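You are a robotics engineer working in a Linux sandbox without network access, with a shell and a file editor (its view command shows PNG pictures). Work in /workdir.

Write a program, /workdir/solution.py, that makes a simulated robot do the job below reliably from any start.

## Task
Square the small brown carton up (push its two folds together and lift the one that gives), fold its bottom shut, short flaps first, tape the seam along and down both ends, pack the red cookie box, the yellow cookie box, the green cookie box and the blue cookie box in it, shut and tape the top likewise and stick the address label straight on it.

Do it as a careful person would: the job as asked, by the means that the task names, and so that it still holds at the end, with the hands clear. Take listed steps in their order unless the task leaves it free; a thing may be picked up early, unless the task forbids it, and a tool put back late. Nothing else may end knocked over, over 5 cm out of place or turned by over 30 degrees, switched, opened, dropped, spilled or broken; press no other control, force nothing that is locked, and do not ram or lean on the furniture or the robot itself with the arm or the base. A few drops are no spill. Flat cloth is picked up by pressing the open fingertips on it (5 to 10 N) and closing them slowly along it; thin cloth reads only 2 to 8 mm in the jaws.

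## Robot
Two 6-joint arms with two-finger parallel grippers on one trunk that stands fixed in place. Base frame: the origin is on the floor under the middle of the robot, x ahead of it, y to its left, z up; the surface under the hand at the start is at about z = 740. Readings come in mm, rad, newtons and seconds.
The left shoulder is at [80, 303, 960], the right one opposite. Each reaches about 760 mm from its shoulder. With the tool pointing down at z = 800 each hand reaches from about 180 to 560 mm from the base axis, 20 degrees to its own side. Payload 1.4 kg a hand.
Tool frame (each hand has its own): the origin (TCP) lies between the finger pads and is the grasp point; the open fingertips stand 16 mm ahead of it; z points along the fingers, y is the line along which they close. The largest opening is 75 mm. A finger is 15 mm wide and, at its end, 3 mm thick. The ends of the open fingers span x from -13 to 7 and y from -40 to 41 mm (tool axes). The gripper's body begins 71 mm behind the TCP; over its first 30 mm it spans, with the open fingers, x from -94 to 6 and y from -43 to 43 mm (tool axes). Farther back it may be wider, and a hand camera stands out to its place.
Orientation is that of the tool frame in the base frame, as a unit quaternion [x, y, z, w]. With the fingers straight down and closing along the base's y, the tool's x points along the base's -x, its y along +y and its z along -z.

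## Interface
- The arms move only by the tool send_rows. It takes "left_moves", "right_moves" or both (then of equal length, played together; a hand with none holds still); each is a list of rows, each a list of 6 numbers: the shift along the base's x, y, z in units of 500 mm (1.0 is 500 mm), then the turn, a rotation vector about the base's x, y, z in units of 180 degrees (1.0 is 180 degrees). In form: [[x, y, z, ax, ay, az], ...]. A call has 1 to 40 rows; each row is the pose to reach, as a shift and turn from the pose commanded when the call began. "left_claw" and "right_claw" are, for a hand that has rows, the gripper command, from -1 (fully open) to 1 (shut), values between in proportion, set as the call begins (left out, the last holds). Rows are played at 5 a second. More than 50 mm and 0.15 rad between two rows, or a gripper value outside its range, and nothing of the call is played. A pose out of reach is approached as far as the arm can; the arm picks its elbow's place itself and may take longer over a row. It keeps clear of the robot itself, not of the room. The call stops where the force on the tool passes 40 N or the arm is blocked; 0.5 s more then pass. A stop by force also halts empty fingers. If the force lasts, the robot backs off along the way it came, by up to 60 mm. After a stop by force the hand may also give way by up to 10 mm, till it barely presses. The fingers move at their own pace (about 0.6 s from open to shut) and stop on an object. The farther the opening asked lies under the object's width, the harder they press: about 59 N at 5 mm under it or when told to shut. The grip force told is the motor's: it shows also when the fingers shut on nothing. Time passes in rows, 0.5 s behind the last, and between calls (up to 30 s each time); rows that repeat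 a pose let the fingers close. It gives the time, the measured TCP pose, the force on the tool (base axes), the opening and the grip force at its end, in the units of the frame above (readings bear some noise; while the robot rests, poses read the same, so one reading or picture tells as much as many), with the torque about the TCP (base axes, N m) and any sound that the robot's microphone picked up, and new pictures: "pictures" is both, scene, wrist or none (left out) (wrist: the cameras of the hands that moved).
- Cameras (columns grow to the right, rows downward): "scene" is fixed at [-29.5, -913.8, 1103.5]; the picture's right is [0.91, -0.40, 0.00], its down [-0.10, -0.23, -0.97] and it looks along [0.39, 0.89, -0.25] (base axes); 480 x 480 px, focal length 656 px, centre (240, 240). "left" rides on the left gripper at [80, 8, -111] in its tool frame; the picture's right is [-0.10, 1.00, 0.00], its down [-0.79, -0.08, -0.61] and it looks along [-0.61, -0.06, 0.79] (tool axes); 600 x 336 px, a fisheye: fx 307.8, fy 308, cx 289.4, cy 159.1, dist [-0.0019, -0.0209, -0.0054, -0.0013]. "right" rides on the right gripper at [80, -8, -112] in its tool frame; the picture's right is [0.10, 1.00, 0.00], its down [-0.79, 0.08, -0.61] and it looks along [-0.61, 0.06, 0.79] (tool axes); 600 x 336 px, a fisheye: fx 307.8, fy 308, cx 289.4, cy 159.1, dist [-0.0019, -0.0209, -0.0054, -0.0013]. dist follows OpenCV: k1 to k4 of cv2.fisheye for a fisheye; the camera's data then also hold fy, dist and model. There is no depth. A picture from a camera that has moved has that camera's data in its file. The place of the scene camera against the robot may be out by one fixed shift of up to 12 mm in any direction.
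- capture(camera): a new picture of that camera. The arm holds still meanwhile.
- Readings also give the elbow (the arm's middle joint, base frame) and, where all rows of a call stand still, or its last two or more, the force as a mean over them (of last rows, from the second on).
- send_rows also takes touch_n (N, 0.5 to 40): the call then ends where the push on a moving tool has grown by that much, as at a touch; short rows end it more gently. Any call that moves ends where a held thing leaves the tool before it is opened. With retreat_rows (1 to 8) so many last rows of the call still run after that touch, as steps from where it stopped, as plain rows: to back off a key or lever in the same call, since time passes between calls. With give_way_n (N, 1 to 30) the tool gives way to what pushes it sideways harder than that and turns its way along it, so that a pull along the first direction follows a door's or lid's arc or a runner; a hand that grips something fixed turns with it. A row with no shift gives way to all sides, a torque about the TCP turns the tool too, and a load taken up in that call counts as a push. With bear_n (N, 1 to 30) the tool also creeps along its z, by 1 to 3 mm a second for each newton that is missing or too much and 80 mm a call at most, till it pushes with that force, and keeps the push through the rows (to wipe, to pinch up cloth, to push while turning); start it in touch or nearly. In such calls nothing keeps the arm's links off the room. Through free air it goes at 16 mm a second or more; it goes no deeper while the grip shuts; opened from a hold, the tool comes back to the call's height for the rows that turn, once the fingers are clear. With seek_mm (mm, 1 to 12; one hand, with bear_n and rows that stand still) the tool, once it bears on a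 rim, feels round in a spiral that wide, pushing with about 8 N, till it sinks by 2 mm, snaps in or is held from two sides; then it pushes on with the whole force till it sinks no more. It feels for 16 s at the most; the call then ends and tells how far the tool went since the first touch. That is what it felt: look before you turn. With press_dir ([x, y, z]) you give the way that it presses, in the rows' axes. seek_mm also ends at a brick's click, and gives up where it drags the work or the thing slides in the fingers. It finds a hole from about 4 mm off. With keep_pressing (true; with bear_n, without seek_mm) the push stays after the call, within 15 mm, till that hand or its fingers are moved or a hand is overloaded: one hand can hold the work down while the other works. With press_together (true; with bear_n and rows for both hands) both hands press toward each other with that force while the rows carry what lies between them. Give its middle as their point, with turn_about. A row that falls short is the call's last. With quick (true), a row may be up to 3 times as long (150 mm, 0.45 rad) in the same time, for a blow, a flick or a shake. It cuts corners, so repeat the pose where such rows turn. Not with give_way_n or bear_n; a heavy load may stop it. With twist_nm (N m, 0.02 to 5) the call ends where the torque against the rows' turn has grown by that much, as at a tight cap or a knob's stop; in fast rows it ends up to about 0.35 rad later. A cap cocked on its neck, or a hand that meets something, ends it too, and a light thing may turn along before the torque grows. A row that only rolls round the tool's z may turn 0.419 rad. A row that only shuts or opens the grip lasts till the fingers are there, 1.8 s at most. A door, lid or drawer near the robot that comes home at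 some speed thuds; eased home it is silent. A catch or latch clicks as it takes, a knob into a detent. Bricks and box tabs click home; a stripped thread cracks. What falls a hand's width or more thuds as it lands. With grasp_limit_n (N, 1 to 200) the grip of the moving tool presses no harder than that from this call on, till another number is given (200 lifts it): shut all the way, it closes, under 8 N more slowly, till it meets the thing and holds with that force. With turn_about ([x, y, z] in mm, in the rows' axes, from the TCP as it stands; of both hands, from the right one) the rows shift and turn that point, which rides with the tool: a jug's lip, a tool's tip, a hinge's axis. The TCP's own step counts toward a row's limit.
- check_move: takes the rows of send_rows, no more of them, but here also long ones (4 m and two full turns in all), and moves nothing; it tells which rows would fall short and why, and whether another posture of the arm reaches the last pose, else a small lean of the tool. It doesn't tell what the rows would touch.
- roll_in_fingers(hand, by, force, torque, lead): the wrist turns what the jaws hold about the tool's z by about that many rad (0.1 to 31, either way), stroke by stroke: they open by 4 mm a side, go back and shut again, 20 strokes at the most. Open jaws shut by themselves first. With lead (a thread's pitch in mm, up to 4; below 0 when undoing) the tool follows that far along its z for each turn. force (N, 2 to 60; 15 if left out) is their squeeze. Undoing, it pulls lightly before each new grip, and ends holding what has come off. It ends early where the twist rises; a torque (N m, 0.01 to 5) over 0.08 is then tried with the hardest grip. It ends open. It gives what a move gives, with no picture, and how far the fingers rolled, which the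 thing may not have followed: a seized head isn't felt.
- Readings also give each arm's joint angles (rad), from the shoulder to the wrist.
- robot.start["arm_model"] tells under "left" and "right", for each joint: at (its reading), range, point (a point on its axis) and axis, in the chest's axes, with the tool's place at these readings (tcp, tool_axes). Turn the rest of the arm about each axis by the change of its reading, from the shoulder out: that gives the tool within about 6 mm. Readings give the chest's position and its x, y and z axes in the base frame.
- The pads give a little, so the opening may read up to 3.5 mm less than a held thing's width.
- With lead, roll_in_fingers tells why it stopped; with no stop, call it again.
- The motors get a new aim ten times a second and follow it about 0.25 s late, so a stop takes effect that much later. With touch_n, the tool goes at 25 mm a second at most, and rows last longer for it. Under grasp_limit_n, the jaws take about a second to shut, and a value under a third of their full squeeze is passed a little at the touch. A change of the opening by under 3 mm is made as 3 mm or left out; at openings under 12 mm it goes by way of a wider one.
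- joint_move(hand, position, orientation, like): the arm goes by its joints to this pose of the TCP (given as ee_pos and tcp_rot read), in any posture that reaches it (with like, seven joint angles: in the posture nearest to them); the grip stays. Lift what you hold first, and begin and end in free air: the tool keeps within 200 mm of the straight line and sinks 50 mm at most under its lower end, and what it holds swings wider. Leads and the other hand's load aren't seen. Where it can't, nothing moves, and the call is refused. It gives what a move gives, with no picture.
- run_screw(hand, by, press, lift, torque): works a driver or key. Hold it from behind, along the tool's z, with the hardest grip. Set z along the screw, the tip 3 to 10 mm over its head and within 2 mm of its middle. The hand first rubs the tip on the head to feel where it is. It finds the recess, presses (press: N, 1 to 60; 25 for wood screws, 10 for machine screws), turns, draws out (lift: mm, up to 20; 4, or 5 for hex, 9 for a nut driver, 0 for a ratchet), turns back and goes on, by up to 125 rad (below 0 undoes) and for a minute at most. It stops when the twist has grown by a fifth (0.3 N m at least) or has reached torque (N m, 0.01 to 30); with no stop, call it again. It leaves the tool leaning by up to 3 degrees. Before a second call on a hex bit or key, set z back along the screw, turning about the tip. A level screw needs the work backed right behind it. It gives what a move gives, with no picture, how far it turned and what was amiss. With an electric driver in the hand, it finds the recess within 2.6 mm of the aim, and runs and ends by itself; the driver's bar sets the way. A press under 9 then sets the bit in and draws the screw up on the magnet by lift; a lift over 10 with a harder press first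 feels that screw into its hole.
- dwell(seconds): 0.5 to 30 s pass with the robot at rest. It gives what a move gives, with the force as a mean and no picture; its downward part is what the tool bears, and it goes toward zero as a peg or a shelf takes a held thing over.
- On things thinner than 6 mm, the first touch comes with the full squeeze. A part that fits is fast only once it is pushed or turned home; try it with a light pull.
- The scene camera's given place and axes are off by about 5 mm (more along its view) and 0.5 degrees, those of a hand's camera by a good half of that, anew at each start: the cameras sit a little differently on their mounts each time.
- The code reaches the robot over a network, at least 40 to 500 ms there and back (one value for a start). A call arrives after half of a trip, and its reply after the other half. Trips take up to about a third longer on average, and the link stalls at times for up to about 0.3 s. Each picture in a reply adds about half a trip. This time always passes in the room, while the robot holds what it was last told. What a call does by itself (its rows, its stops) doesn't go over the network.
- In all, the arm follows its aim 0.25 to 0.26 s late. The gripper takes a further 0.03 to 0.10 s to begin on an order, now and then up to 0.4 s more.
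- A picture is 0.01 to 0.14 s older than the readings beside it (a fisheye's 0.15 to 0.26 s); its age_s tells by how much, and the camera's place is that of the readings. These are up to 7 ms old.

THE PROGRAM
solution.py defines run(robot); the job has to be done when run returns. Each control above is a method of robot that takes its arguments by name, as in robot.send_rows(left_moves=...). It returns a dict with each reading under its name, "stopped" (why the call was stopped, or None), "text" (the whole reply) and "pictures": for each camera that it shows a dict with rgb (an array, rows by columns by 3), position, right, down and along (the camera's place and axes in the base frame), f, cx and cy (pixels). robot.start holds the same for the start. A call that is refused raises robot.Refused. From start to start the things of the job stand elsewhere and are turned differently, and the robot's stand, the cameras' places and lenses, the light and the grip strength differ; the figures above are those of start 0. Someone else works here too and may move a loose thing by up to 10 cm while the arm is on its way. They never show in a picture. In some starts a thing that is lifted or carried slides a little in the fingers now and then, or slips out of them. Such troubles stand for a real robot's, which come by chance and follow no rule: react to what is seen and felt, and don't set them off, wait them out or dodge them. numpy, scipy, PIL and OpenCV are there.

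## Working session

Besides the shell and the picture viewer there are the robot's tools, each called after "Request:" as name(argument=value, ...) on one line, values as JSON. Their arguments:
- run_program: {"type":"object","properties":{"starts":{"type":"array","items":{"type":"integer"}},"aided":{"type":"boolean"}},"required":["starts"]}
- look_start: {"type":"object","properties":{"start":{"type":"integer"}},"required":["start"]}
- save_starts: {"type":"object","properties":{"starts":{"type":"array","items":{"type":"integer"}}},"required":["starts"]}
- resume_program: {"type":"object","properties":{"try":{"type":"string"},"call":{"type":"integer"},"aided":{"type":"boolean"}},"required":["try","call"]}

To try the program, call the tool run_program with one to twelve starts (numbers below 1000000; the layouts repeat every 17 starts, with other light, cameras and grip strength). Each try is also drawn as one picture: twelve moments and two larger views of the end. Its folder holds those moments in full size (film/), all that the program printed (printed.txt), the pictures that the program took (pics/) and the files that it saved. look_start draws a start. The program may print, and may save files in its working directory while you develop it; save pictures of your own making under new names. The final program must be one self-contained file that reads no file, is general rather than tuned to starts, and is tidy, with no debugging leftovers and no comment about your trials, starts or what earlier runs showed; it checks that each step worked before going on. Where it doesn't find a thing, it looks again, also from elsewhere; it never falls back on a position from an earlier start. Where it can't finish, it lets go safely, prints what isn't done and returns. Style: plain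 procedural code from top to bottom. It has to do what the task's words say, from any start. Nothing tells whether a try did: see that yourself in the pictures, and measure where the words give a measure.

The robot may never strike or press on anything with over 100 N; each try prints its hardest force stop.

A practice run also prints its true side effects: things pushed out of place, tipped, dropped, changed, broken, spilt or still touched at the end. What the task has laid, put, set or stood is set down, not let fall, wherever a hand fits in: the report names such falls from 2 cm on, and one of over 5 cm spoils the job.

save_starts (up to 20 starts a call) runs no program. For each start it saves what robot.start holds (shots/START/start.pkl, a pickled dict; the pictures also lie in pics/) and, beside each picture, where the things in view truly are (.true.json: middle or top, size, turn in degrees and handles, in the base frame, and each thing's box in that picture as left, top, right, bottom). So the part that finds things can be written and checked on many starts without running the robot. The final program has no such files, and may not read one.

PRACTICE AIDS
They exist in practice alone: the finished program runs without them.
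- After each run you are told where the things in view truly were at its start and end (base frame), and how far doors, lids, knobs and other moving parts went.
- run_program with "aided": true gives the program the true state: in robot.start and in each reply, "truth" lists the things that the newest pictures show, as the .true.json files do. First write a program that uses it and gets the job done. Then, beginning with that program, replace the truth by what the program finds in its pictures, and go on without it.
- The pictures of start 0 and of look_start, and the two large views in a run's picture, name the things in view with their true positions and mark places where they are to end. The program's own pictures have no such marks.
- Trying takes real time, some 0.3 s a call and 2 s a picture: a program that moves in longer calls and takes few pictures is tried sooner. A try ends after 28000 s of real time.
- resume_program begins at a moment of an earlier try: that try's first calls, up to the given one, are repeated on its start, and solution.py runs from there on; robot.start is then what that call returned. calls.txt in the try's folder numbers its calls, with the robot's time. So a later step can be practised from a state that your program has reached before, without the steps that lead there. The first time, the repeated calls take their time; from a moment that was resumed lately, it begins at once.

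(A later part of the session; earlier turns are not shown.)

```bash
cd /workdir && cat m/e_pose.py m/f_cookie.py m/h_flaps.py
```

```text
# ---------------------------------------------------------------- the carton's shape, and poses of the hands

RIGHT, FAR, LEFT, NEAR = 0, 90, 180, 270
ROLLER = vec(142, -52, 0)
GUN_BALLS = np.array([(x, -18, 0, 15) for x in range(-140, -20, 22)] + [(142, -52, z, 11.5) for z in (-18, 0, 18)]
                     + [(*heading(yaw)[:2] * 34 + (35, 8), z, 22) for yaw in range(0, 360, 45) for z in (-12, 12)]
                     + [(110, -28, z, 18) for z in (-12, 12)])


def flap_point(hinge, out, fold, radius, off):
    """A point at a radius from a flap's hinge and off its inner face, and the flap's outward normal."""
    R = rz(out) @ ry(-fold)
    return hinge + R @ vec(off, 0, radius), R[:, 0]


def hinge_of(place, side, along=0):
    """A point on the upper hinge of the wall that faces side degrees off the carton's long axis."""
    long_wall = side % 180 != 0
    return spot((place[0], place[1], place[2] + side), 75 if long_wall else 100, along, CARTON['rim'] - 3 * (not long_wall))


def standing_carton(place, folds=(0, 0, 0, 0), shear=0):
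    """Floor, walls and upper flaps, with the flaps' folds in the order of the sides 0, 90, 180 and 270."""
    boxes = [block(place, (0, 0, 3), (200, 150, 6))] * (CARTON['rim'] < 150)
    for k, fold in enumerate(folds):
        long_wall = k % 2
        out = place[2] + 90 * k + shear * (not long_wall)
        hinge = spot(place, up=CARTON['rim'] - 3 * (not long_wall)) + heading(place[2] + 90 * k + shear * long_wall) * (100, 75)[long_wall]
        half = (75, 100)[long_wall]
        height = hinge[2] - TABLE
        boxes.append((hinge + heading(out) * 1.5 - Z * height / 2, rz(out), vec(1.5, half + 1, height / 2)))
        boxes.append((flap_point(hinge, out, fold, 37.5, 1.5)[0], rz(out) @ ry(-fold), vec(1.5, half + 1, 37.5)))
    return boxes


def pinch(hand, hinge, out, fold, slant, radius):
    """Pose that pinches a flap at a radius from its hinge, the fingers slanted along the flap from the hand's side."""
    R = rz(out) @ ry(-fold) @ rx(-SIDE[hand] * slant)
    return flap_point(hinge, out, fold, radius, 1.5)[0], R @ axes(-Z, Y * SIDE[hand])


def gun_axes(way, lift):
    """Axes of the upright gun that rolls toward the yaw way, its handle leading at the angle lift."""
    return rz(way) @ ry(-lift) @ np.c_[-X, Z, Y]


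def gun_pose(roller, R, push=np.zeros(3)):
    """Pose of the right hand that bears the gun with its roller here, pushing with this force."""
    origin = roller - R @ ROLLER
    pose = origin + R @ GUN['grip'][0], R @ GUN['grip'][1]
    return pushing('right', pose, (origin + R @ vec(14, -3, 0), 5 * Z), (roller, push))


def hold_gun(grip):
    GUN['grip'] = grip
    ARM['right']['load'] = np.c_[(GUN_BALLS[:, :3] - grip[0]) @ grip[1], GUN_BALLS[:, 3]]


# ---------------------------------------------------------------- moving cookie boxes about

PACK_PITCH = -8


def cookie_pose(place, turn, pitch, roll=0):
    return tip(spot(place, up=22 + abs(roll) / 7), ori(place[2] + turn, pitch, roll))


def cookie_grips(hand, name, place, pitches=(PACK_PITCH, 5, 18, 30, 40, 46, 51), rolls=(0, 8, -8, 16, -16, 24, -24, 32, -32), spare=4):
    """The (turn, pitch, roll) with which a hand can take a cookie box at this place, plain ones first."""
    for style in [(turn, pitch, roll) for roll in rolls for pitch in pitches for turn in (0, 180)]:
        pose = cookie_pose(place, *style)
        if fits(hand, (pose, above(pose, 45)), 75, (name, 'arm'), spare + 1, spare):
            yield style


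def take_cookie(hand, name, style, goal):
    """Grasp a cookie box and carry it to a pose; False if it has moved, did not come along or slipped out."""
    travel(hand, above(cookie_pose(PLACE[name], *style), 45), jaw=75, hold=1)
    if confirm(name, [look(hand)], PLACE[name]):
        pose = cookie_pose(PLACE[name], *style)
        if not fits(hand, [pose], 75, (name, 'arm'), 0, 0):
            return False
        go(hand, above(pose, 30), pose, step=15, hold=1)
        del SOLID[name]
        with suppress(Slipped):
            if 46 < grip(hand, 0, 15) < 58:
                go(hand, above(pose, 50), step=20)
                log('took', name, style, opening(hand), truth(name))  #D
                ARM[hand]['load'] = np.array([(*(vec(u, n, -2) @ ori(0, style[1]) + 16 * Z), 22) for u in (-26, 0, 26) for n in (-11, 11)])
                travel(hand, goal)
                if opening(hand) > 46:
                    return True
        grip(hand, 75)
        drop_load(hand)
        shift(hand, Z * max(0, TABLE + 100 - aim(hand)[0][2]))
        PLACE[name] = vec(*aim(hand)[0][:2], 0)
    sight(name)
    return False


def drop_load(hand):
    ARM[hand]['load'] = np.zeros((0, 4))


def free_places(name):
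    """Places on the table with room for a cookie box, those near the left hand first."""
    places = np.random.default_rng(0).uniform((200, -250, 0), (720, 535, 180), (4000, 3))
    centres = np.c_[places[:, :2], np.full(len(places), TABLE + 10)]
    places = places[np.min([box_distance(centres, box) for box in around(name)], 0) > 66]
    return sorted((place for place in places if on_table(place) > 20), key=lambda place: length(place[:2] - (410, 430)))


def carry_plans(name, wishes):
    """Ways to carry a cookie box, as (hand, grip, new place, pose there), for each (hand, test of a place) in turn."""
    for hand, wanted in wishes:
        styles = list(cookie_grips(hand, name, PLACE[name]))
        for place in filter(wanted, free_places(name) if styles else []):
            for style in styles[:4]:
                for end in cookie_grips(hand, name, place, style[1:2], (0,), 7):
                    yield hand, style, place, cookie_pose(place, *end)


def packing_grips(name, place, spare):
    return cookie_grips('left', name, place, (PACK_PITCH,), (0, 8, -8), spare)


def packable(name, place, spare):
    return any(packing_grips(name, place, spare))


def rearrange(name, good):
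    """Carry a cookie box, if need be from one hand to the other, until good(place, margin) holds."""
    def handy(place):
        return any(cookie_grips('left', name, place, rolls=(0,), spare=8))

    for _ in range(6):
        if good(PLACE[name], 0):
            return
        wishes = [('left', lambda place: good(place, 12) and packable(name, place, 7)), ('left', lambda place: good(place, 12))]
        plan = next(carry_plans(name, wishes + [(hand, handy) for hand in HANDS if not handy(PLACE[name])]), None)
        if plan is None:
            break
        hand, style, place, pose = plan
        log('carry', name, PLACE[name], hand, style, place)  #D
        if ARM[hand]['holds']:
            leave_flap(hand)
        make_way(OTHER[hand])
        if take_cookie(hand, name, style, above(pose, 45)):
            with suppress(Slipped):
                go(hand, above(pose, 1), step=12, hold=1)
            grip(hand, 75)
            drop_load(hand)
            put(name, place)
            go(hand, above(pose, 45), hold=1)
            if not confirm(name, [look(hand)], place):
                sight(name)
    raise RuntimeError(f'the {name} cookie box could not be moved to a good place')


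def make_room(zone):
    """Move the cookie boxes out of these boxes, to where the left hand gets at them."""
    def good(place, margin):
        return (min(box_distance(spot(place, u), box) for box in zone for u in (-18, 18)) > 27 + margin
                and place[1] > 180 + 8 * margin and any(cookie_grips('left', name, place)))

    for name in sorted(COOKIES, key=lambda name: -PLACE[name][1]):
        rearrange(name, good)


# ---------------------------------------------------------------- folding the flaps

# Where along its hinge a flap is pinched, at what slant and at what radius.
PINCHES = {LEFT: (20, 35, 54), FAR: (-95, 72, 57)}


def set_carton(place=None, **folds):
    """Note where the carton stands now and how far the named flaps are folded."""
    for k, name in enumerate(('right', 'far', 'left', 'near')):
        CARTON['folds'][k] = folds.get(name, CARTON['folds'][k])

    def shape(place):
        return standing_carton(place, CARTON['folds'], *place[3:])

    top = CARTON['rim'] + 75 * (min(CARTON['folds']) < 45)
    pattern = [('brown', z, weight, *patch) for s in (1, -1)
               for z, weight, out, width in ((8, 1, 0, 6), (top / 2, 1, 0, 6), (top - 8, 1, 0, 6), (0, -1, 18, 20), (top, -1, 18, 20))
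               for patch in (((100 + out) * s, 0, width, 140), (0, (75 + out) * s, 190, width))]
    KINDS['carton'] = dict(pattern=pattern, top=top, colour='brown', shape=shape, rest=blocks(), bulk=shape,
                           spread=(10, 10, 6, 3), searches=(32, 18, 10, 7), least=.12)
    put('carton', PLACE['carton'] if place is None else place)


def sight_carton(hand):
    return sight('carton', PLACE['carton'][2] + np.arange(-48, 49, 4), [hand])


def felt_place(hand):
    """Where the carton stands, by how far the hand that holds it has given way."""
    (p, R), (aimed_p, aimed_R) = where(hand), aim(hand)
    turn = np.degrees(rotvec(R @ aimed_R.T)[2])
    return vec(*(p + rz(turn) @ (spot(PLACE['carton']) - aimed_p))[:2], PLACE['carton'][2] + turn)


def holding(hand, side, place, fold=0):
    along, slant, radius = PINCHES[side]
    return pinch(hand, hinge_of(place, side, along), place[2] + side, fold, slant, radius)


def hold_flap(hand, side, width):
    """Pinch an upright flap."""
    pose = holding(hand, side, PLACE['carton'])
    travel(hand, above(behind(pose, 25), 35), jaw=width)
    go(hand, pose, step=15, hold=1)
    if not .4 < grip(hand, 0) < 10:
        raise RuntimeError('the fingers missed a flap')
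    state('holds')  #D


def drag_carton(hand, goal):
    """Slide the carton to a place by the flap that this hand holds, leading the hand by what it lags."""
    place, (p, R) = PLACE['carton'], where(hand)
    seat = (p - spot(place)) @ rz(place[2])
    upright = rz(-felt_place(hand)[2]) @ aim(hand)[1]

    def pose(at):
        return spot(at, *seat), rz(at[2]) @ upright

    lead = np.zeros(3)
    for _ in range(4):
        go(hand, above(pose(goal + lead), 4), step=15, turn=4, hold=2)
        set_carton(goal + lead)
        lag = goal - felt_place(hand)
        state(lag)  #D
        if length(lag * (1, 1, 3)) < 5:
            break
        lead = np.clip(lead + lag, (-25, -25, -8), (25, 25, 8))
    set_carton(goal - lag)
    go(hand, pose(goal - lag), hold=1)


def leave_flap(hand):
    grip(hand, 14)
    go(hand, above(behind(aim(hand), 55), 5), step=20)


def fold_flap(hand, side, along, yaw, pitch, roll, torque, beyond=()):
    """Push a flap flat with the pad of the outer finger while the other hand holds the carton.

    With angles beyond, the flap is bent on into the carton and let go, so that it stays down.
    """
    holder = OTHER[hand]

    def poses(fold, radius, push=0, off=0, width=75):
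        place = felt_place(holder)
        point, normal = flap_point(hinge_of(place, side, along), place[2] + side, fold, radius, 3 + off)
        steep = np.interp(fold, (90, 150), (1, .55))
        R = ori(place[2] + yaw, pitch * steep, roll * steep)
        force = -push / radius * normal
        hold = aim(holder)
        if side == NEAR:
            # The far flap swings back while the near one passes the fingers that hold it.
            hold = holding(holder, FAR, PLACE['carton'], np.interp(fold, (28, 46, 66, 84), (58, 49, 49, 57)))
        return {hand: pushing(hand, tip(point + np.sign(roll) * width / 2 * R[:, 1], R), (point, force)),
                holder: pushing(holder, hold, (point, force * (-1, -1, 0)), (hold[0], -2.5 * Z))}

    def felt_fold():
        place, (p, R) = felt_place(holder), where(hand)
        arm = (p + R @ vec(0, -37.5 * np.sign(roll), 16) - hinge_of(place, side)) @ rz(place[2] + side)
        log('   r', np.hypot(arm[0], arm[2]), place)  #D
        return np.degrees(np.arctan2(-arm[0], arm[2])) + 3

    travel(hand, above(poses(0, 45, off=22)[hand], 50), jaw=75)
    move(poses(0, 45, off=12), step=20, hold=1)
    fold = 0
    for tries in range(12):
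        move(poses(fold, np.interp(fold, (0, 50, 90), (47, 56, 48)), torque), step=6, hold=1)
        felt = felt_fold()
        state((fold, round(felt), round(torque)))  #D
        if felt > 85 - 2 * (tries - 5) * (fold == 90 and tries > 5):
            break
        torque, fold = np.clip(torque + 4 * (fold - felt), 100, 500), round(np.clip(felt + 20, 20, 90))
    else:
        raise RuntimeError('a flap did not fold')
    if beyond:
        for width in (45, 15):
            move(poses(92, 48, 190, width=width), jaws={hand: width}, step=8, hold=1)
        move(*[poses(fold, 46, 210, width=15) for fold in beyond], step=8, hold=12)
        state('over')  #D
        move(*[poses(fold, 48, width=15) for fold in (125, 105, 85)], step=15)
        go(hand, above(aim(hand), 90))
        state('left it')  #D


def lid_pose(place, along, press, roll, width, pitch):
    """The left fingers on the two long flaps; with a roll, the one on the far flap is higher."""
    R = ori(place[2], pitch, roll)
    point = spot(place, along, -28, CARTON['rim'] + 4) + R[:, 1] * width / 2
    return pushing('left', tip(point, R), (point, -press * Z))


def fold_shut():
    """Fold the short flaps and then the long ones, which the left hand keeps down."""
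    sight_carton('left')
    hold_flap('left', LEFT, 60)
    leave_flap('right')
    goal, beyond = ((412, -18, -90), (110, 130, 150)) if CARTON['rim'] > 150 else ((415, -15, -86), (110, 133))
    for _ in range(2):
        make_way('right')
        drag_carton('left', vec(*goal))
        if length((sight_carton('right') - goal) * (1, .5, 4)) < 12:
            break
    state('dragged')  #D
    fold_flap('right', RIGHT, -22, 90, 15, 25, 190, beyond)
    set_carton(right=75)
    hold_flap('right', FAR, 40)
    leave_flap('left')
    fold_flap('left', LEFT, 22, 90, 15, -25, 190, beyond)
    set_carton(left=75)
    place = felt_place('right')
    point = spot(place, 0, -25, CARTON['rim'] - 2)
    press = pushing('left', tip(point, ori(place[2] + 90, 28)), (point, -2 * Z))
    travel('left', above(press, 60), jaw=75)
    go('left', press, step=12, hold=1)
    state('pressed')  #D
    for fold in (25, 58):
        pose = holding('right', FAR, PLACE['carton'], fold)
        go('right', pushing('right', pose, (pose[0], -2 * Z)), step=10, hold=1)
        state(fold)  #D
    set_carton(right=88, left=88, far=58)
    go('left', above(press, 85))
    fold_flap('left', NEAR, -45, 0, 24, 35, 290)
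    place = felt_place('right')
    leave_flap('right')
    state('right off')  #D
    for along, press, roll, width, pitch in ((-50, 10, 12, 70, 26), (-58, 13, 5, 62, 32), (-66, 14, 0, 56, 39)):
        go('left', lid_pose(place, along, press, roll, width, pitch), jaw=width, step=6, turn=4, hold=1)
        state(roll)  #D
    set_carton(place, right=90, far=90, left=90, near=90)
    views = look_from('right', spot(place, 30, 0, CARTON['rim']), vec(-50, -170, 190))
    if not views or not confirm('carton', views, place):
        raise RuntimeError('the flaps do not lie flat')
```

```bash
cd /workdir && cat m/i_tape.py m/j_pack.py m/k_label.py m/z_run.py
```

```text
# ---------------------------------------------------------------- taping

def on_gun(place, grip):
    """Pose of the hand that has this grip on the lying gun."""
    return spot(place, *grip[0][:2], 29), rz(place[2]) @ grip[1]


def taping_grip():
    return vec(-40, -18, 0), ori(180, 12 if CARTON['rim'] > 150 else 4)


def grip_fits(place, grip, spare):
    pose = on_gun(place, grip)
    return fits('right', (pose, above(pose, 55)), 60, ('gun',), spare, spare)


def lying_gun(place):
    return carried((spot(place, up=29), rz(place[2])), GUN_BALLS)


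def gun_room(place, zone=()):
    """Distance of the lying gun from all other things, from the boxes of a zone and from the table's edge."""
    balls = lying_gun(place)
    found = [(box_distance(balls[:, :3], box) - balls[:, 3]).min() for box in around('gun') + list(zone)]
    return min(found + [on_table(vec(*spot(place, u, n)[:2], 0)) + 20 for u, n in ((-20, 0), (120, -40))])


def gun_places(near, zone=()):
    """Free places at which the right hand can grip the gun for taping, those near a place first."""
    places = np.random.default_rng(0).uniform((200, -620, -180), (600, -100, 180), (5000, 3))
    off = np.abs(wrap(places[:, 2] - yaw_of((places[:, :2] - shoulder('right')[:2]).T)))
    places = places[(off > 60) & (off < 135)]
    for place in places[np.argsort(length(places[:, :2] - near[:2]) + np.abs(wrap(places[:, 2] - near[2])))]:
        if gun_room(place, zone) > 18 and grip_fits(place, taping_grip(), 9):
            yield place


def gun_drag(start, goal):
    """Poses in which the right hand drags the gun by its handle from start to goal; None if it cannot."""
    step = vec(*(goal - start)[:2], wrap(goal[2] - start[2]))
    way = [start + step * s for s in np.linspace(0, 1, 10)]
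    if min(gun_room(place) for place in way[1:-1]) > min(12, gun_room(start) - 2, gun_room(goal) - 2):
        for pitch in (10, 0, 20, -10, 30, -20, 40):
            poses = [on_gun(place, (vec(pitch * .8 - 82, -18, 0), ori(0, pitch))) for place in way]
            if fits('right', poses + [above(poses[0], 55), above(poses[-1], 55)], 60, ('gun',), 6):
                return poses
    return None


def grasp_gun(seat):
    """Shut the right hand on the gun's handle; False if the gun has moved or was missed."""
    before = PLACE['gun']
    travel('right', above(on_gun(before, seat), 55), jaw=60, hold=1)
    if not confirm('gun', [look('right')], before) or length((PLACE['gun'] - before)[:2]) > 20:
        return False
    pose = on_gun(PLACE['gun'], seat)
    go('right', above(pose, 35), pose, step=12, hold=1)
    if 17 < grip('right', 0) < 27:
        return True
    leave_gun()
    return False


def leave_gun():
    grip('right', 60)
    drop_load('right')
    go('right', above(aim('right'), 55))


def drag_gun(poses, goal):
    place = PLACE['gun']
    if grasp_gun(((poses[0][0] - spot(place, up=29)) @ rz(place[2]), rz(-place[2]) @ poses[0][1])):
        go('right', *[pushing('right', above(pose, 2), (pose[0], 2 * Z)) for pose in poses], step=15, turn=5, hold=2)
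        put('gun', goal)
        leave_gun()
        log('dragged gun', goal, truth('gun'))  #D


def take_gun():
    """Take the gun up with the taping grip, first turning it on the table so that the wrist can."""
    for _ in range(6):
        place = sight('gun', hands=['right'])
        if not grip_fits(place, taping_grip(), 3):
            plan = next(((poses, goal) for goal in gun_places(place) for poses in [gun_drag(place, goal)] if poses), None)
            if plan is None:
                break
            drag_gun(*plan)
        elif grasp_gun(taping_grip()):
            hold_gun(taping_grip())
            GUN['taken'] = PLACE['gun']
            del SOLID['gun']
            go('right', gun_pose(spot(PLACE['gun'], *ROLLER[:2], 85), rz(PLACE['gun'][2])), step=12, hold=1)
            gunstate('lifted')  #D
            return
    raise RuntimeError('the tape gun could not be taken')


def put_gun_down(place):
    hold_gun(GUN['grip'])
    roller = spot(place, *ROLLER[:2], 29)
    travel('right', gun_pose(roller + 56 * Z, rz(place[2])), hold=1)
    go('right', gun_pose(roller + 4 * Z, rz(place[2])), on_gun(place, GUN['grip']), step=8, hold=2)
    put('gun', place)
    leave_gun()
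    log('gun down', place, truth('gun'))  #D


def park_gun():
    """Lay the gun down clear of where the carton is turned over, ready to be taken again."""
    drop_load('right')
    poses = [squeezing(TURNING_PLACE, *point)['right'] for point in ((105, 105, 140), (70, -75, 105), (88, -75, 124))]
    hand = np.concatenate([body('right', joints('right', pose), 0)[2] for pose in poses])
    put_gun_down(max(gun_places(GUN['taken'], [block((410, 0, 0), (0, 0, 0), (230, 270, 200))]), default=GUN['taken'],
                     key=lambda place: min(ball_gap(hand, lying_gun(place)), 15) + min(gun_room(place), 40) / 4))


def return_gun():
    """Lay the gun down and drag it back to where it was found."""
    drop_load('right')
    home_place = GUN['home']
    goals = [home_place + (x, 0, yaw) for yaw in (0, -8, 8) for x in (0, 18, -18)]

    def drags(place):
        return ((poses, goal) for goal in goals for poses in [gun_drag(place, goal)] if poses)

    put_gun_down(next((place for place in gun_places(home_place) if any(drags(place))), GUN['taken']))
    for _ in range(5):
        place = sight('gun')
        if length((place - home_place)[:2]) < 32 and abs(wrap(place[2] - home_place[2])) < 18:
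            return
        plan = next(drags(place), None)
        if plan is None:
            break
        drag_gun(*plan)
    raise RuntimeError('the tape gun could not be put back')


def leaning(pose, press, pull=np.zeros(3)):
    """This pose of the left hand with its fingertips pressing down and pulling."""
    return pushing('left', pose, (behind(pose, -16)[0], pull - press * Z))


def taping_goals(path, holder=None):
    """Goals for points (along, height, lift, push, press) of the roller's way to the left, measured from the seam's middle.

    holder is the pose and the force with which the left hand keeps the carton still.
    """
    place = PLACE['carton']
    way = -heading(place[2])
    goals = []
    for along, height, lift, push, press in path:
        roller = spot(place, *vec(-along, 0, CARTON['rim'] + 3 + height) + GUN['lead'])
        goals.append({'right': gun_pose(roller, gun_axes(place[2] + 180 + GUN['skew'], lift), push * way - press * Z)})
        if holder:
            goals[-1]['left'] = leaning(*holder, -.7 * push * way)
    return goals


def roll(*path, holder=None, step=5, hold=1):
    """Roll along a path and lead the gun by what it lags where it is free; gives how far along and how high it is."""
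    move(*taping_goals(path, holder), step=step, hold=hold)
    along, height, _, push, press = path[-1]
    place, (p, R) = PLACE['carton'], where('right')
    felt = (p + R @ ((ROLLER - GUN['grip'][0]) @ GUN['grip'][1]) - spot(place, up=CARTON['rim'] + 3)) @ rz(place[2])
    GUN['lead'] = np.clip(GUN['lead'] + .7 * (vec(-along, 0, height) - felt) * (push == 0, 1, press == 0), -15, 15)
    GUN['sounds'] += NOW['heard']
    gunstate(path[-1])  #D
    return -felt[0], felt[2]


def start_tape(lid):
    """Stick the tape's end to the right end wall and roll up and over the edge."""
    travel('right', taping_goals([(-160, -52, 78, 0, 0)])[0]['right'])
    for along in (-145, -130):
        roll((along, -52, 78, 0, 0))
    for push in (4.5, 5.5, 6.5):
        roll((-125, -52, 78, 0, 0), (-114.5, -52, 78, push, 0), holder=lid, hold=9)
        if 'rip' in GUN['sounds']:
            break
    else:
        raise RuntimeError('the tape did not take')
    roll((-114.5, -30, 70, push, 0), (-114.5, -12, 63, push, 0), holder=lid)
    for height in (11, 16, 21):
        if roll((-114.5, 0, 60, 1.5, 0), (-111, height, 58, 1, 0), (-90, height, 56, 0, 0), holder=lid)[0] > -101:
            return
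    raise RuntimeError('the tape gun did not get over the edge')


def sent_balls(hand, pose):
    """Balls of an arm where the robot's own guard takes it to be at this pose."""
    return np.concatenate(body(hand, joints(hand, pose) + pose[2] - ARM[hand]['offset'])) - np.r_[ARM[hand]['base'], 0]


def crossing_plans(path):
    """Skews of the gun and holds on the seam behind it, those that leave most room between the crossed arms first."""
    holds = np.random.default_rng(0).uniform((10, -45, -25, 20, -15), (70, 10, 5, 38, 0), (200, 5))
    holds = [tip(spot(PLACE['carton'], along, across, CARTON['rim'] + 4), ori(*angles)) for along, across, *angles in holds]
    holders = [(pose, 9) for pose in holds if min(slack('left', pose), slack('left', above(pose, 30))) > 3]
    plans = []
    for GUN['skew'] in range(-6, 7, 2):
        poses = [goal['right'] for goal in taping_goals(path)]
        if min(slack('right', (pose[0] + 7 * Y, pose[1])) for pose in poses) < 2:
            continue
        right = np.array([sent_balls('right', pose) for pose in poses])
        right[:, 5:10, 3] += 20
        for holder in holders:
            gap = ball_gap(sent_balls('left', leaning(*holder)), right).min()
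            plans.append((min(gap, 20 + gap / 5) - 1.5 * abs(GUN['skew']), GUN['skew'], holder))
    GUN['skew'] = 0
    log('plans', [(round(p[0]), p[1]) for p in sorted(plans, key=lambda plan: -plan[0])[:30:6]])  #D
    return [plan[1:] for plan in sorted(plans, key=lambda plan: -plan[0])[:30:3]]


def end_tape():
    """Roll over the left edge and down that wall, with the left hand on the tape behind the gun, and cut."""
    down = [(114.5, -16, 30, -4, 0), (114.5, -35, 29, -4, 0), (114.5, -54, 28, -4, 0)]
    cuts = [(114.5, -54, lift, -4, 0) for lift in (40, 46, 51, 56)]
    away = [(114.5, -54, 46, 0, 0), (130, -54, 42, 0, 0)]
    roll((99, 11.5, 40, 0, 1.5), (110, 8, 40, 0, .5), (118, -3, 39, 0, 0), (118, -16, 37, 0, 0))
    for GUN['skew'], holder in crossing_plans(down + cuts + away):
        roll((118, -16, 30, 0, 0))
        if route('left', joints('left', aim('left')), joints('left', above(holder[0], 30)), opening('left'), 12):
            travel('left', above(holder[0], 30))
            if allowed(*taping_goals(down + cuts + away, holder)):
                break
    else:
        raise RuntimeError('the left hand cannot steady the carton behind the gun')
    go('left', leaning(*holder), step=10, hold=1)
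    GUN['sounds'] = ''
    for point in down:
        roll(point, holder=holder, hold=2)
    for point in cuts:
        if 'snap' not in GUN['sounds']:
            roll(point, holder=holder, hold=4)
    roll(*away, holder=holder)
    go('left', holder[0], above(holder[0], 40))
    park_left()
    if 'snap' not in GUN['sounds']:
        raise RuntimeError('the tape was not cut')
    roll((135, 45, 55, 0, 0), (-130, 55, 60, 0, 0), step=25, hold=0)


def park_left():
    travel('left', pose_at('left', np.radians([10, -25, 90, 55, 90, 0])), jaw=12)


def check_tape():
    """The tape is much more colourful than the card beside it."""
    place, view = sight_carton('left'), NOW['view']
    lines = [pixels(view, np.array([spot(place, u, s * n, CARTON['rim'] + 3) for u in range(-85, 86, 10) for s in (1, -1)]))
             for n in (10, 50)]
    seam, card = (np.average(sample(view['saturation'], at), weights=sample(view['open'], at) + 1e-9) for at in lines)
    log('tape', seam, card)  #D
    make_way('left')
    if seam < 1.25 * card:
        raise RuntimeError('the tape does not lie on the seam')


def tape_seam():
    """Roll the tape up the right end wall, along the seam and down the left one, and cut it."""
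    place, lid = PLACE['carton'], aim('left')
    GUN.update(lead=np.zeros(3), skew=0, sounds='')
    start_tape((lid, 14))
    if roll((-88, 11.5, 56, 0, 6), (-55, 11.5, 56, 0, 6))[1] < -9:
        raise RuntimeError('the roller does not rest on the seam')
    go('left', lid, *[(lid[0] - heading(place[2]) * back + Z * up, lid[1]) for back, up in ((20, 30), (180, 60))])
    park_left()
    for along, lift in ((-10, 50), (40, 45), (88, 40)):
        roll((along, 11.5, lift, 0, 6), step=8)
    end_tape()
    check_tape()


# ---------------------------------------------------------------- turning the carton over and packing it

# Fingertips along, across and above the carton's middle, and the hand's roll, on the way down to a near or far corner.
WAYS_IN = {NEAR: ((28, 0, 219, 14), (42, -11, 140, 2), (50, -18, 90, 0), (52, -21, 60, 0), (53, -22, 32, 0)),
           FAR: ((28, 8, 219, 14), (42, 24, 140, 15), (50, 35, 90, 17), (52, 40, 62, 17), (53, 41, 42, 17))}
TURNING_PLACE = vec(425, 0, -90)
PACKING_PLACE = vec(362, 88, -124)


def squeezing(place, height, turn, half, force=0):
    """Both hands' shut fingers nearly level against the end walls, rolled by turn."""
    poses = {}
    for hand in HANDS:
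        inward = heading(place[2]) * SIDE[hand]
        z = unit(inward + .22 * heading(place[2] + 90) - .19 * Z)
        point = spot(place, up=height) - inward * half
        R = rotation(-SIDE[hand] * z * np.radians(turn)) @ axes(z, -Z)
        poses[hand] = pushing(hand, tip(point, R), (point, force * inward))
    return poses


def turn_over():
    """Squeeze the carton between both hands, roll it over in the air and stand it on its taped bottom."""
    place, end = sight_carton('right'), TURNING_PLACE
    for hand, pose in squeezing(place, 105, 105, 135).items():
        travel(hand, pose, jaw=0)
    move(squeezing(place, 105, 105, 108), step=6, hold=1)
    move(squeezing(place, 105, 105, 105, 8), step=1, hold=3)
    state('squeezed')  #D
    move(squeezing(end, 163, 105, 105, 8), step=12, hold=1)
    state('lifted')  #D
    if length(behind(where('left'), -16)[0] - behind(where('right'), -16)[0]) < 190:
        raise RuntimeError('the carton slid from between the hands')
    move(*[squeezing(end, 163, turn, 105, 8) for turn in range(75, -76, -30)], step=12, turn=5, hold=1)
    state('rolled')  #D
    move(squeezing(end, 70, -75, 105, 8), step=8, hold=2)
    state('down')  #D
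    move(squeezing(end, 70, -75, 108), squeezing(end, 88, -75, 124), step=4)
    CARTON.update(rim=103, folds=[0, 0, 0, 0])
    set_carton(end)
    for hand in HANDS:
        travel(hand, home(hand))


def packing_poses(end, row):
    """The way down into the corner between two walls; the camera passes over the flap at that end."""
    place = felt_place('right')
    return [tip(spot(place, along if end == RIGHT else -along, across, up), rz(place[2]) @ rx(roll) @ ori(180 - end, PACK_PITCH))
            for along, across, up, roll in WAYS_IN[row]]


def put_in(name, end, row):
    """Take a cookie box, lower it into a corner of the carton and let go; False if it got lost on the way."""
    if not take_cookie('left', name, next(packing_grips(name, PLACE[name], 4)), packing_poses(end, row)[0]):
        return False
    poses = packing_poses(end, row)
    with suppress(Slipped):
        go('left', *poses[1:], step=14, turn=4, hold=2)
    log(name, truth(name)); state('in')  #D
    grip('left', 61)
    drop_load('left')
    go('left', *[pose for pose in poses[:0:-1] if pose[0][2] > aim('left')[0][2]], poses[0], step=14, turn=4, hold=1)
    score = locate([look('left')], KINDS[name]['pattern'], poses[-1][0], 32, PLACE['carton'][2] + vec(-10, 0, 10))[1]
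    log(name, truth(name), score); state('out')  #D
    return True


def pack():
    """Draw the carton to where the left hand reaches both its ends, and put the cookie boxes in."""
    corners = [(LEFT, NEAR), (LEFT, FAR), (RIGHT, NEAR), (RIGHT, FAR)]
    for _ in range(20):
        name = max((name for name in COOKIES if name in SOLID), key=lambda name: packable(name, PLACE[name], 4))
        if not ARM['right']['holds']:
            make_way('left')
            sight_carton('right')
            hold_flap('right', FAR, 50)
            drag_carton('right', PACKING_PLACE)
            sight_carton('left')
        elif not packable(name, PLACE[name], 4):
            rearrange(name, lambda place, margin: packable(name, place, 4 + margin / 4))
        elif put_in(name, *corners[0]):
            del corners[0]
            if not corners:
                return
    raise RuntimeError(f'the {name} cookie box could not be packed')


# ---------------------------------------------------------------- the label

def label_pose(hand, point, yaw, slope, seat=(0, 0, 0)):
    """Pose that pinches the label's free end at this point; the label runs on toward the yaw and slopes down.

    seat is how the label is shifted and turned in the fingers.
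    """
    R = rz(yaw) @ ry(slope)
    return tip(point - R @ vec(*seat[:2], 0), R @ rz(-seat[2]) @ axes(X, -SIDE[hand] * Y))


def peel_label():
    """Pinch the label's free end and peel it off the feeder; gives the hand that did."""
    def pose(hand):
        return label_pose(hand, spot(PLACE['label'], -42, 0, 75), PLACE['label'][2], 40)

    for _ in range(4):
        place = sight('label', PLACE['label'][2] + np.arange(-60, 61, 4))
        hand = max(HANDS, key=lambda hand: slack(hand, pose(hand)))
        make_way(OTHER[hand])
        travel(hand, above(behind(pose(hand), 40), 30), jaw=44, hold=1)
        if confirm('label', [look(hand)], place):
            go(hand, behind(pose(hand), 30), pose(hand), step=15, hold=2)
            grip(hand, 0)
            go(hand, above(pose(hand), 75), step=8)
            go(hand, above(pose(hand), 130))
            ARM[hand]['load'] = np.array([(x, -12 * SIDE[hand], z, 25) for x in (-20, 20) for z in (55, 95)])
            log('peeled', truth('label'))  #D
            return hand
    raise RuntimeError('the label could not be taken')


def lay_label(hand):
    """Touch the label's hanging end down on the carton, lower the rest and draw the fingers out; False if it is not held."""
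    def pose(rise, slope, up=0, back=0):
        place, arm = PLACE['carton'], 97 * heading(rise)
        point = spot(place, SIDE[hand] * (59 - arm[0] - back), -31, CARTON['rim'] + 3 + arm[1] + up)
        return label_pose(hand, point, place[2] + 90 - 90 * SIDE[hand], slope, seat)

    def hanging(x):
        p, R = behind(where(hand), -16)
        R = R @ axes(X, -SIDE[hand] * Y).T @ rz(x[2]) @ ry(x[3])
        return [(p + R @ vec(42 + x[0], x[1], 0), R, vec(57, 38, .1))]

    seat = vec(0, 0, 0, 11)
    sight_carton(OTHER[hand])
    make_way(OTHER[hand])
    travel(hand, pose(51, 40, 30, -50), hold=1)
    drop_load(hand)
    SOLID['hanging'] = hanging(seat)
    views = look_from(OTHER[hand], hanging(seat)[0][0], vec(0, -110 * SIDE[hand], 220), 40)
    del SOLID['hanging']
    make_way(OTHER[hand])
    if views:
        seat, share = fit(views, 'grey', hanging, seat, vec(4, 4, 5, 2), lambda x: [])
        log('hangs', seat, share, truth('label'), tcarton())  #D
        if share < .25:
            return False
    go(hand, pose(51, 40, 20), *[pose(*point) for point in ((51, 40), (40, 38), (25, 35), (12, 32), (4, 30))], step=6, hold=2)
    go(hand, pose(4, 30, 7, -4), jaw=16, hold=2)
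    go(hand, pose(4, 30, 7, 36), step=4)
    go(hand, pose(4, 30, 60, 50))
    log('laid', truth('label'), tcarton())  #D
    return True


def press_label(hand):
    """Press the label down spot by spot."""
    place = PLACE['carton']
    poses = []
    for along in range(-48, 49, 24):
        point = spot(place, along * -SIDE[hand], -31, CARTON['rim'] + 4)
        pose = tip(point, ori(place[2] + 90 - 90 * SIDE[hand], 20))
        poses += [above(pose, 20), pose] + [pushing(hand, pose, (point, -6 * Z))] * 3 + [above(pose, 20)] * 2
    travel(hand, poses[0], jaw=44)
    go(hand, *poses, step=12)
    place = sight_carton(hand)
    label, share = fit([NOW['view']], 'grey', blocks(((0, -31, CARTON['rim'] + 3), (114, 76, .2))), place, vec(10, 10, 6), blocks())
    log('pressed', label - place, share, truth('label'), tcarton())  #D
    travel(hand, home(hand))
    if share < .25 or abs(label[2] - place[2]) > 10:
        raise RuntimeError('the label does not lie straight on the carton')


def stick_label():
    for _ in range(3):
        hand = peel_label()
        if lay_label(hand):
            return press_label(hand)
        grip(hand, 75)
    raise RuntimeError('the label did not come along')


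STEPS = [('finding the things', survey), ('laying the carton straight', lay_flat_straight),
         ('squaring the carton up', square_up), ('standing it bottom up', stand_on_its_top),
         ('folding its bottom shut', fold_shut), ('taking the tape gun', take_gun), ('taping the bottom', tape_seam),
         ('laying the tape gun aside', park_gun), ('turning the carton over', turn_over), ('packing the cookie boxes', pack),
         ('folding the top shut', fold_shut), ('taking the tape gun again', take_gun), ('taping the top', tape_seam),
         ('putting the tape gun back', return_gun), ('sticking the label on', stick_label)]




def let_go(hand):
    """Set down what a hand carries, open it and draw it back."""
    if hand == 'right' and 'taken' in GUN and 'gun' not in SOLID and ARM[hand]['holds']:
        put_gun_down(GUN['taken'])
    elif len(ARM[hand]['load']):
        with suppress(RuntimeError):
            shift(hand, Z * (TABLE + 38 - aim(hand)[0][2]), touch_n=8)
    grip(hand, min(opening(hand) + 15, 75))
    drop_load(hand)
    go(hand, above(behind(aim(hand), 45), 25))


def run(robot):
    begin(robot)
    for number, (_, step) in enumerate(STEPS):
        try:
            step()
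        except (RuntimeError, robot.Refused) as trouble:
            print(f'Stopped because {trouble}. Not done: ' + ', '.join(name for name, _ in STEPS[number:]) + '.')
            for hand in HANDS:
                with suppress(RuntimeError, robot.Refused):
                    let_go(hand)
            return
    print('The carton is packed, taped and labelled.')
```

```bash
cd /workdir; cat tools/mk.py; cat tools/ed.py; cat tools/s; cat tools/l; ls dev tools runs | head -80
```

```text
# mk.py [try=090_start0 step=3] [stop=5] [probe=file] | final
import sys,glob,pickle,zlib,base64
o=dict(a.split('=') for a in sys.argv[1:] if '=' in a)
src=''.join(open(f).read() for f in sorted(glob.glob('/workdir/m/*.py')))
if 'final' in sys.argv:
    src=''.join(l for l in src.splitlines(True) if not l.rstrip().endswith('#D')).rstrip()+'\n'
else:
    res='None'
    if 'try' in o:
        b=pickle.load(open(f"/workdir/runs/{o['try']}/state.pkl",'rb'))[0]; b=b[int(o['step'])] if 'step' in o else zlib.decompress(b[-1-int(o['call'])])
        res=repr(base64.b64encode(zlib.compress(b)).decode()); print('resume',o['try'],'call',pickle.loads(b)['n'])
    src+=open('/workdir/dev/dev.py').read().replace('RESUME_DATA',res).replace('OPTIONS',repr({k:int(v) for k,v in o.items() if k in ('stop','first')}))
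    if 'probe' in o: src+=open('/workdir/dev/'+o['probe']+'.py').read()
compile(src,'solution.py','exec'); open('/workdir/solution.py','w').write(src)
def sub(f,a,b):
    f='/workdir/m/'+f+'.py'; s=open(f).read(); assert s.count(a)==1,(f,a[:60],s.count(a)); open(f,'w').write(s.replace(a,b))
def fn(f,name,new):
    "replace a whole function"
    import re
    f='/workdir/m/'+f+'.py'; s=open(f).read(); m=re.search(r'^def %s\(.*?\n\n\n'%name,s,re.S|re.M); assert m,name
    open(f,'w').write(s[:m.start()]+(new.strip('\n')+'\n\n\n' if new else '')+s[m.end():])
def add(f,new): open('/workdir/m/'+f+'.py','a').write(new.strip('\n')+'\n\n\n')
#!/bin/bash
# s TRY: steps, oddities and failures
grep -E '==|FAIL|!|weak|lag|Error|NO WAY|REACH|low slack (left|right) -' /workdir/runs/$1/log.txt | grep -v 'heard: \(rip\|snap\)' | sed -E 's/== ([0-9]+) .*/=\1/' | cut -c1-${W:-130} | tr '\n' ';' | sed 's/; *#/; #/g' | cut -c1-${N:-1800}; echo
#!/bin/bash
# l TRY FROM [TO]: log lines of calls FROM..TO
awk -v a=${2:-0} -v b=${3:-9999} '{n=substr($1,2)+0} (substr($1,1,1)!="#"||(n>=a&&n<=b))' /workdir/runs/$1/log.txt | cut -c1-${W:-170} | head -${N:-50}
dev:
d1.py
dev.py
off.py
p.py
sim.py
stubs.py

runs:
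003_start0
004_start0
005_start3
006_start0
007_start0
008_start0
009_start0
010_start0
011_start1
011_start3
012_start1
013_start0
014_start0
015_start0
016_start0
017_start0
018_start0
019_start0
020_start10
020_start12
020_start13
020_start15
020_start16
020_start2
020_start7
020_start8
020_start9
021_start0
022_start0
023_start0
024_start0
025_start0
026_start0
027_start0
028_start0
029_start0
030_start0
031_start0
032_start0
033_start0
034_start0
035_start0
036_start0
037_start0
038_start0
039_start0
040_start0
040_start4
040_start5
041_start0
042_start0
043_start0
044_start0
045_start0
046_start0
047_start0
048_start0
049_start0
050_start0
051_start0
052_start0
053_start0
054_start0
055_start0
056_start0
057_start0
058_start0
059_start0
060_start0
061_start0
062_start0
```

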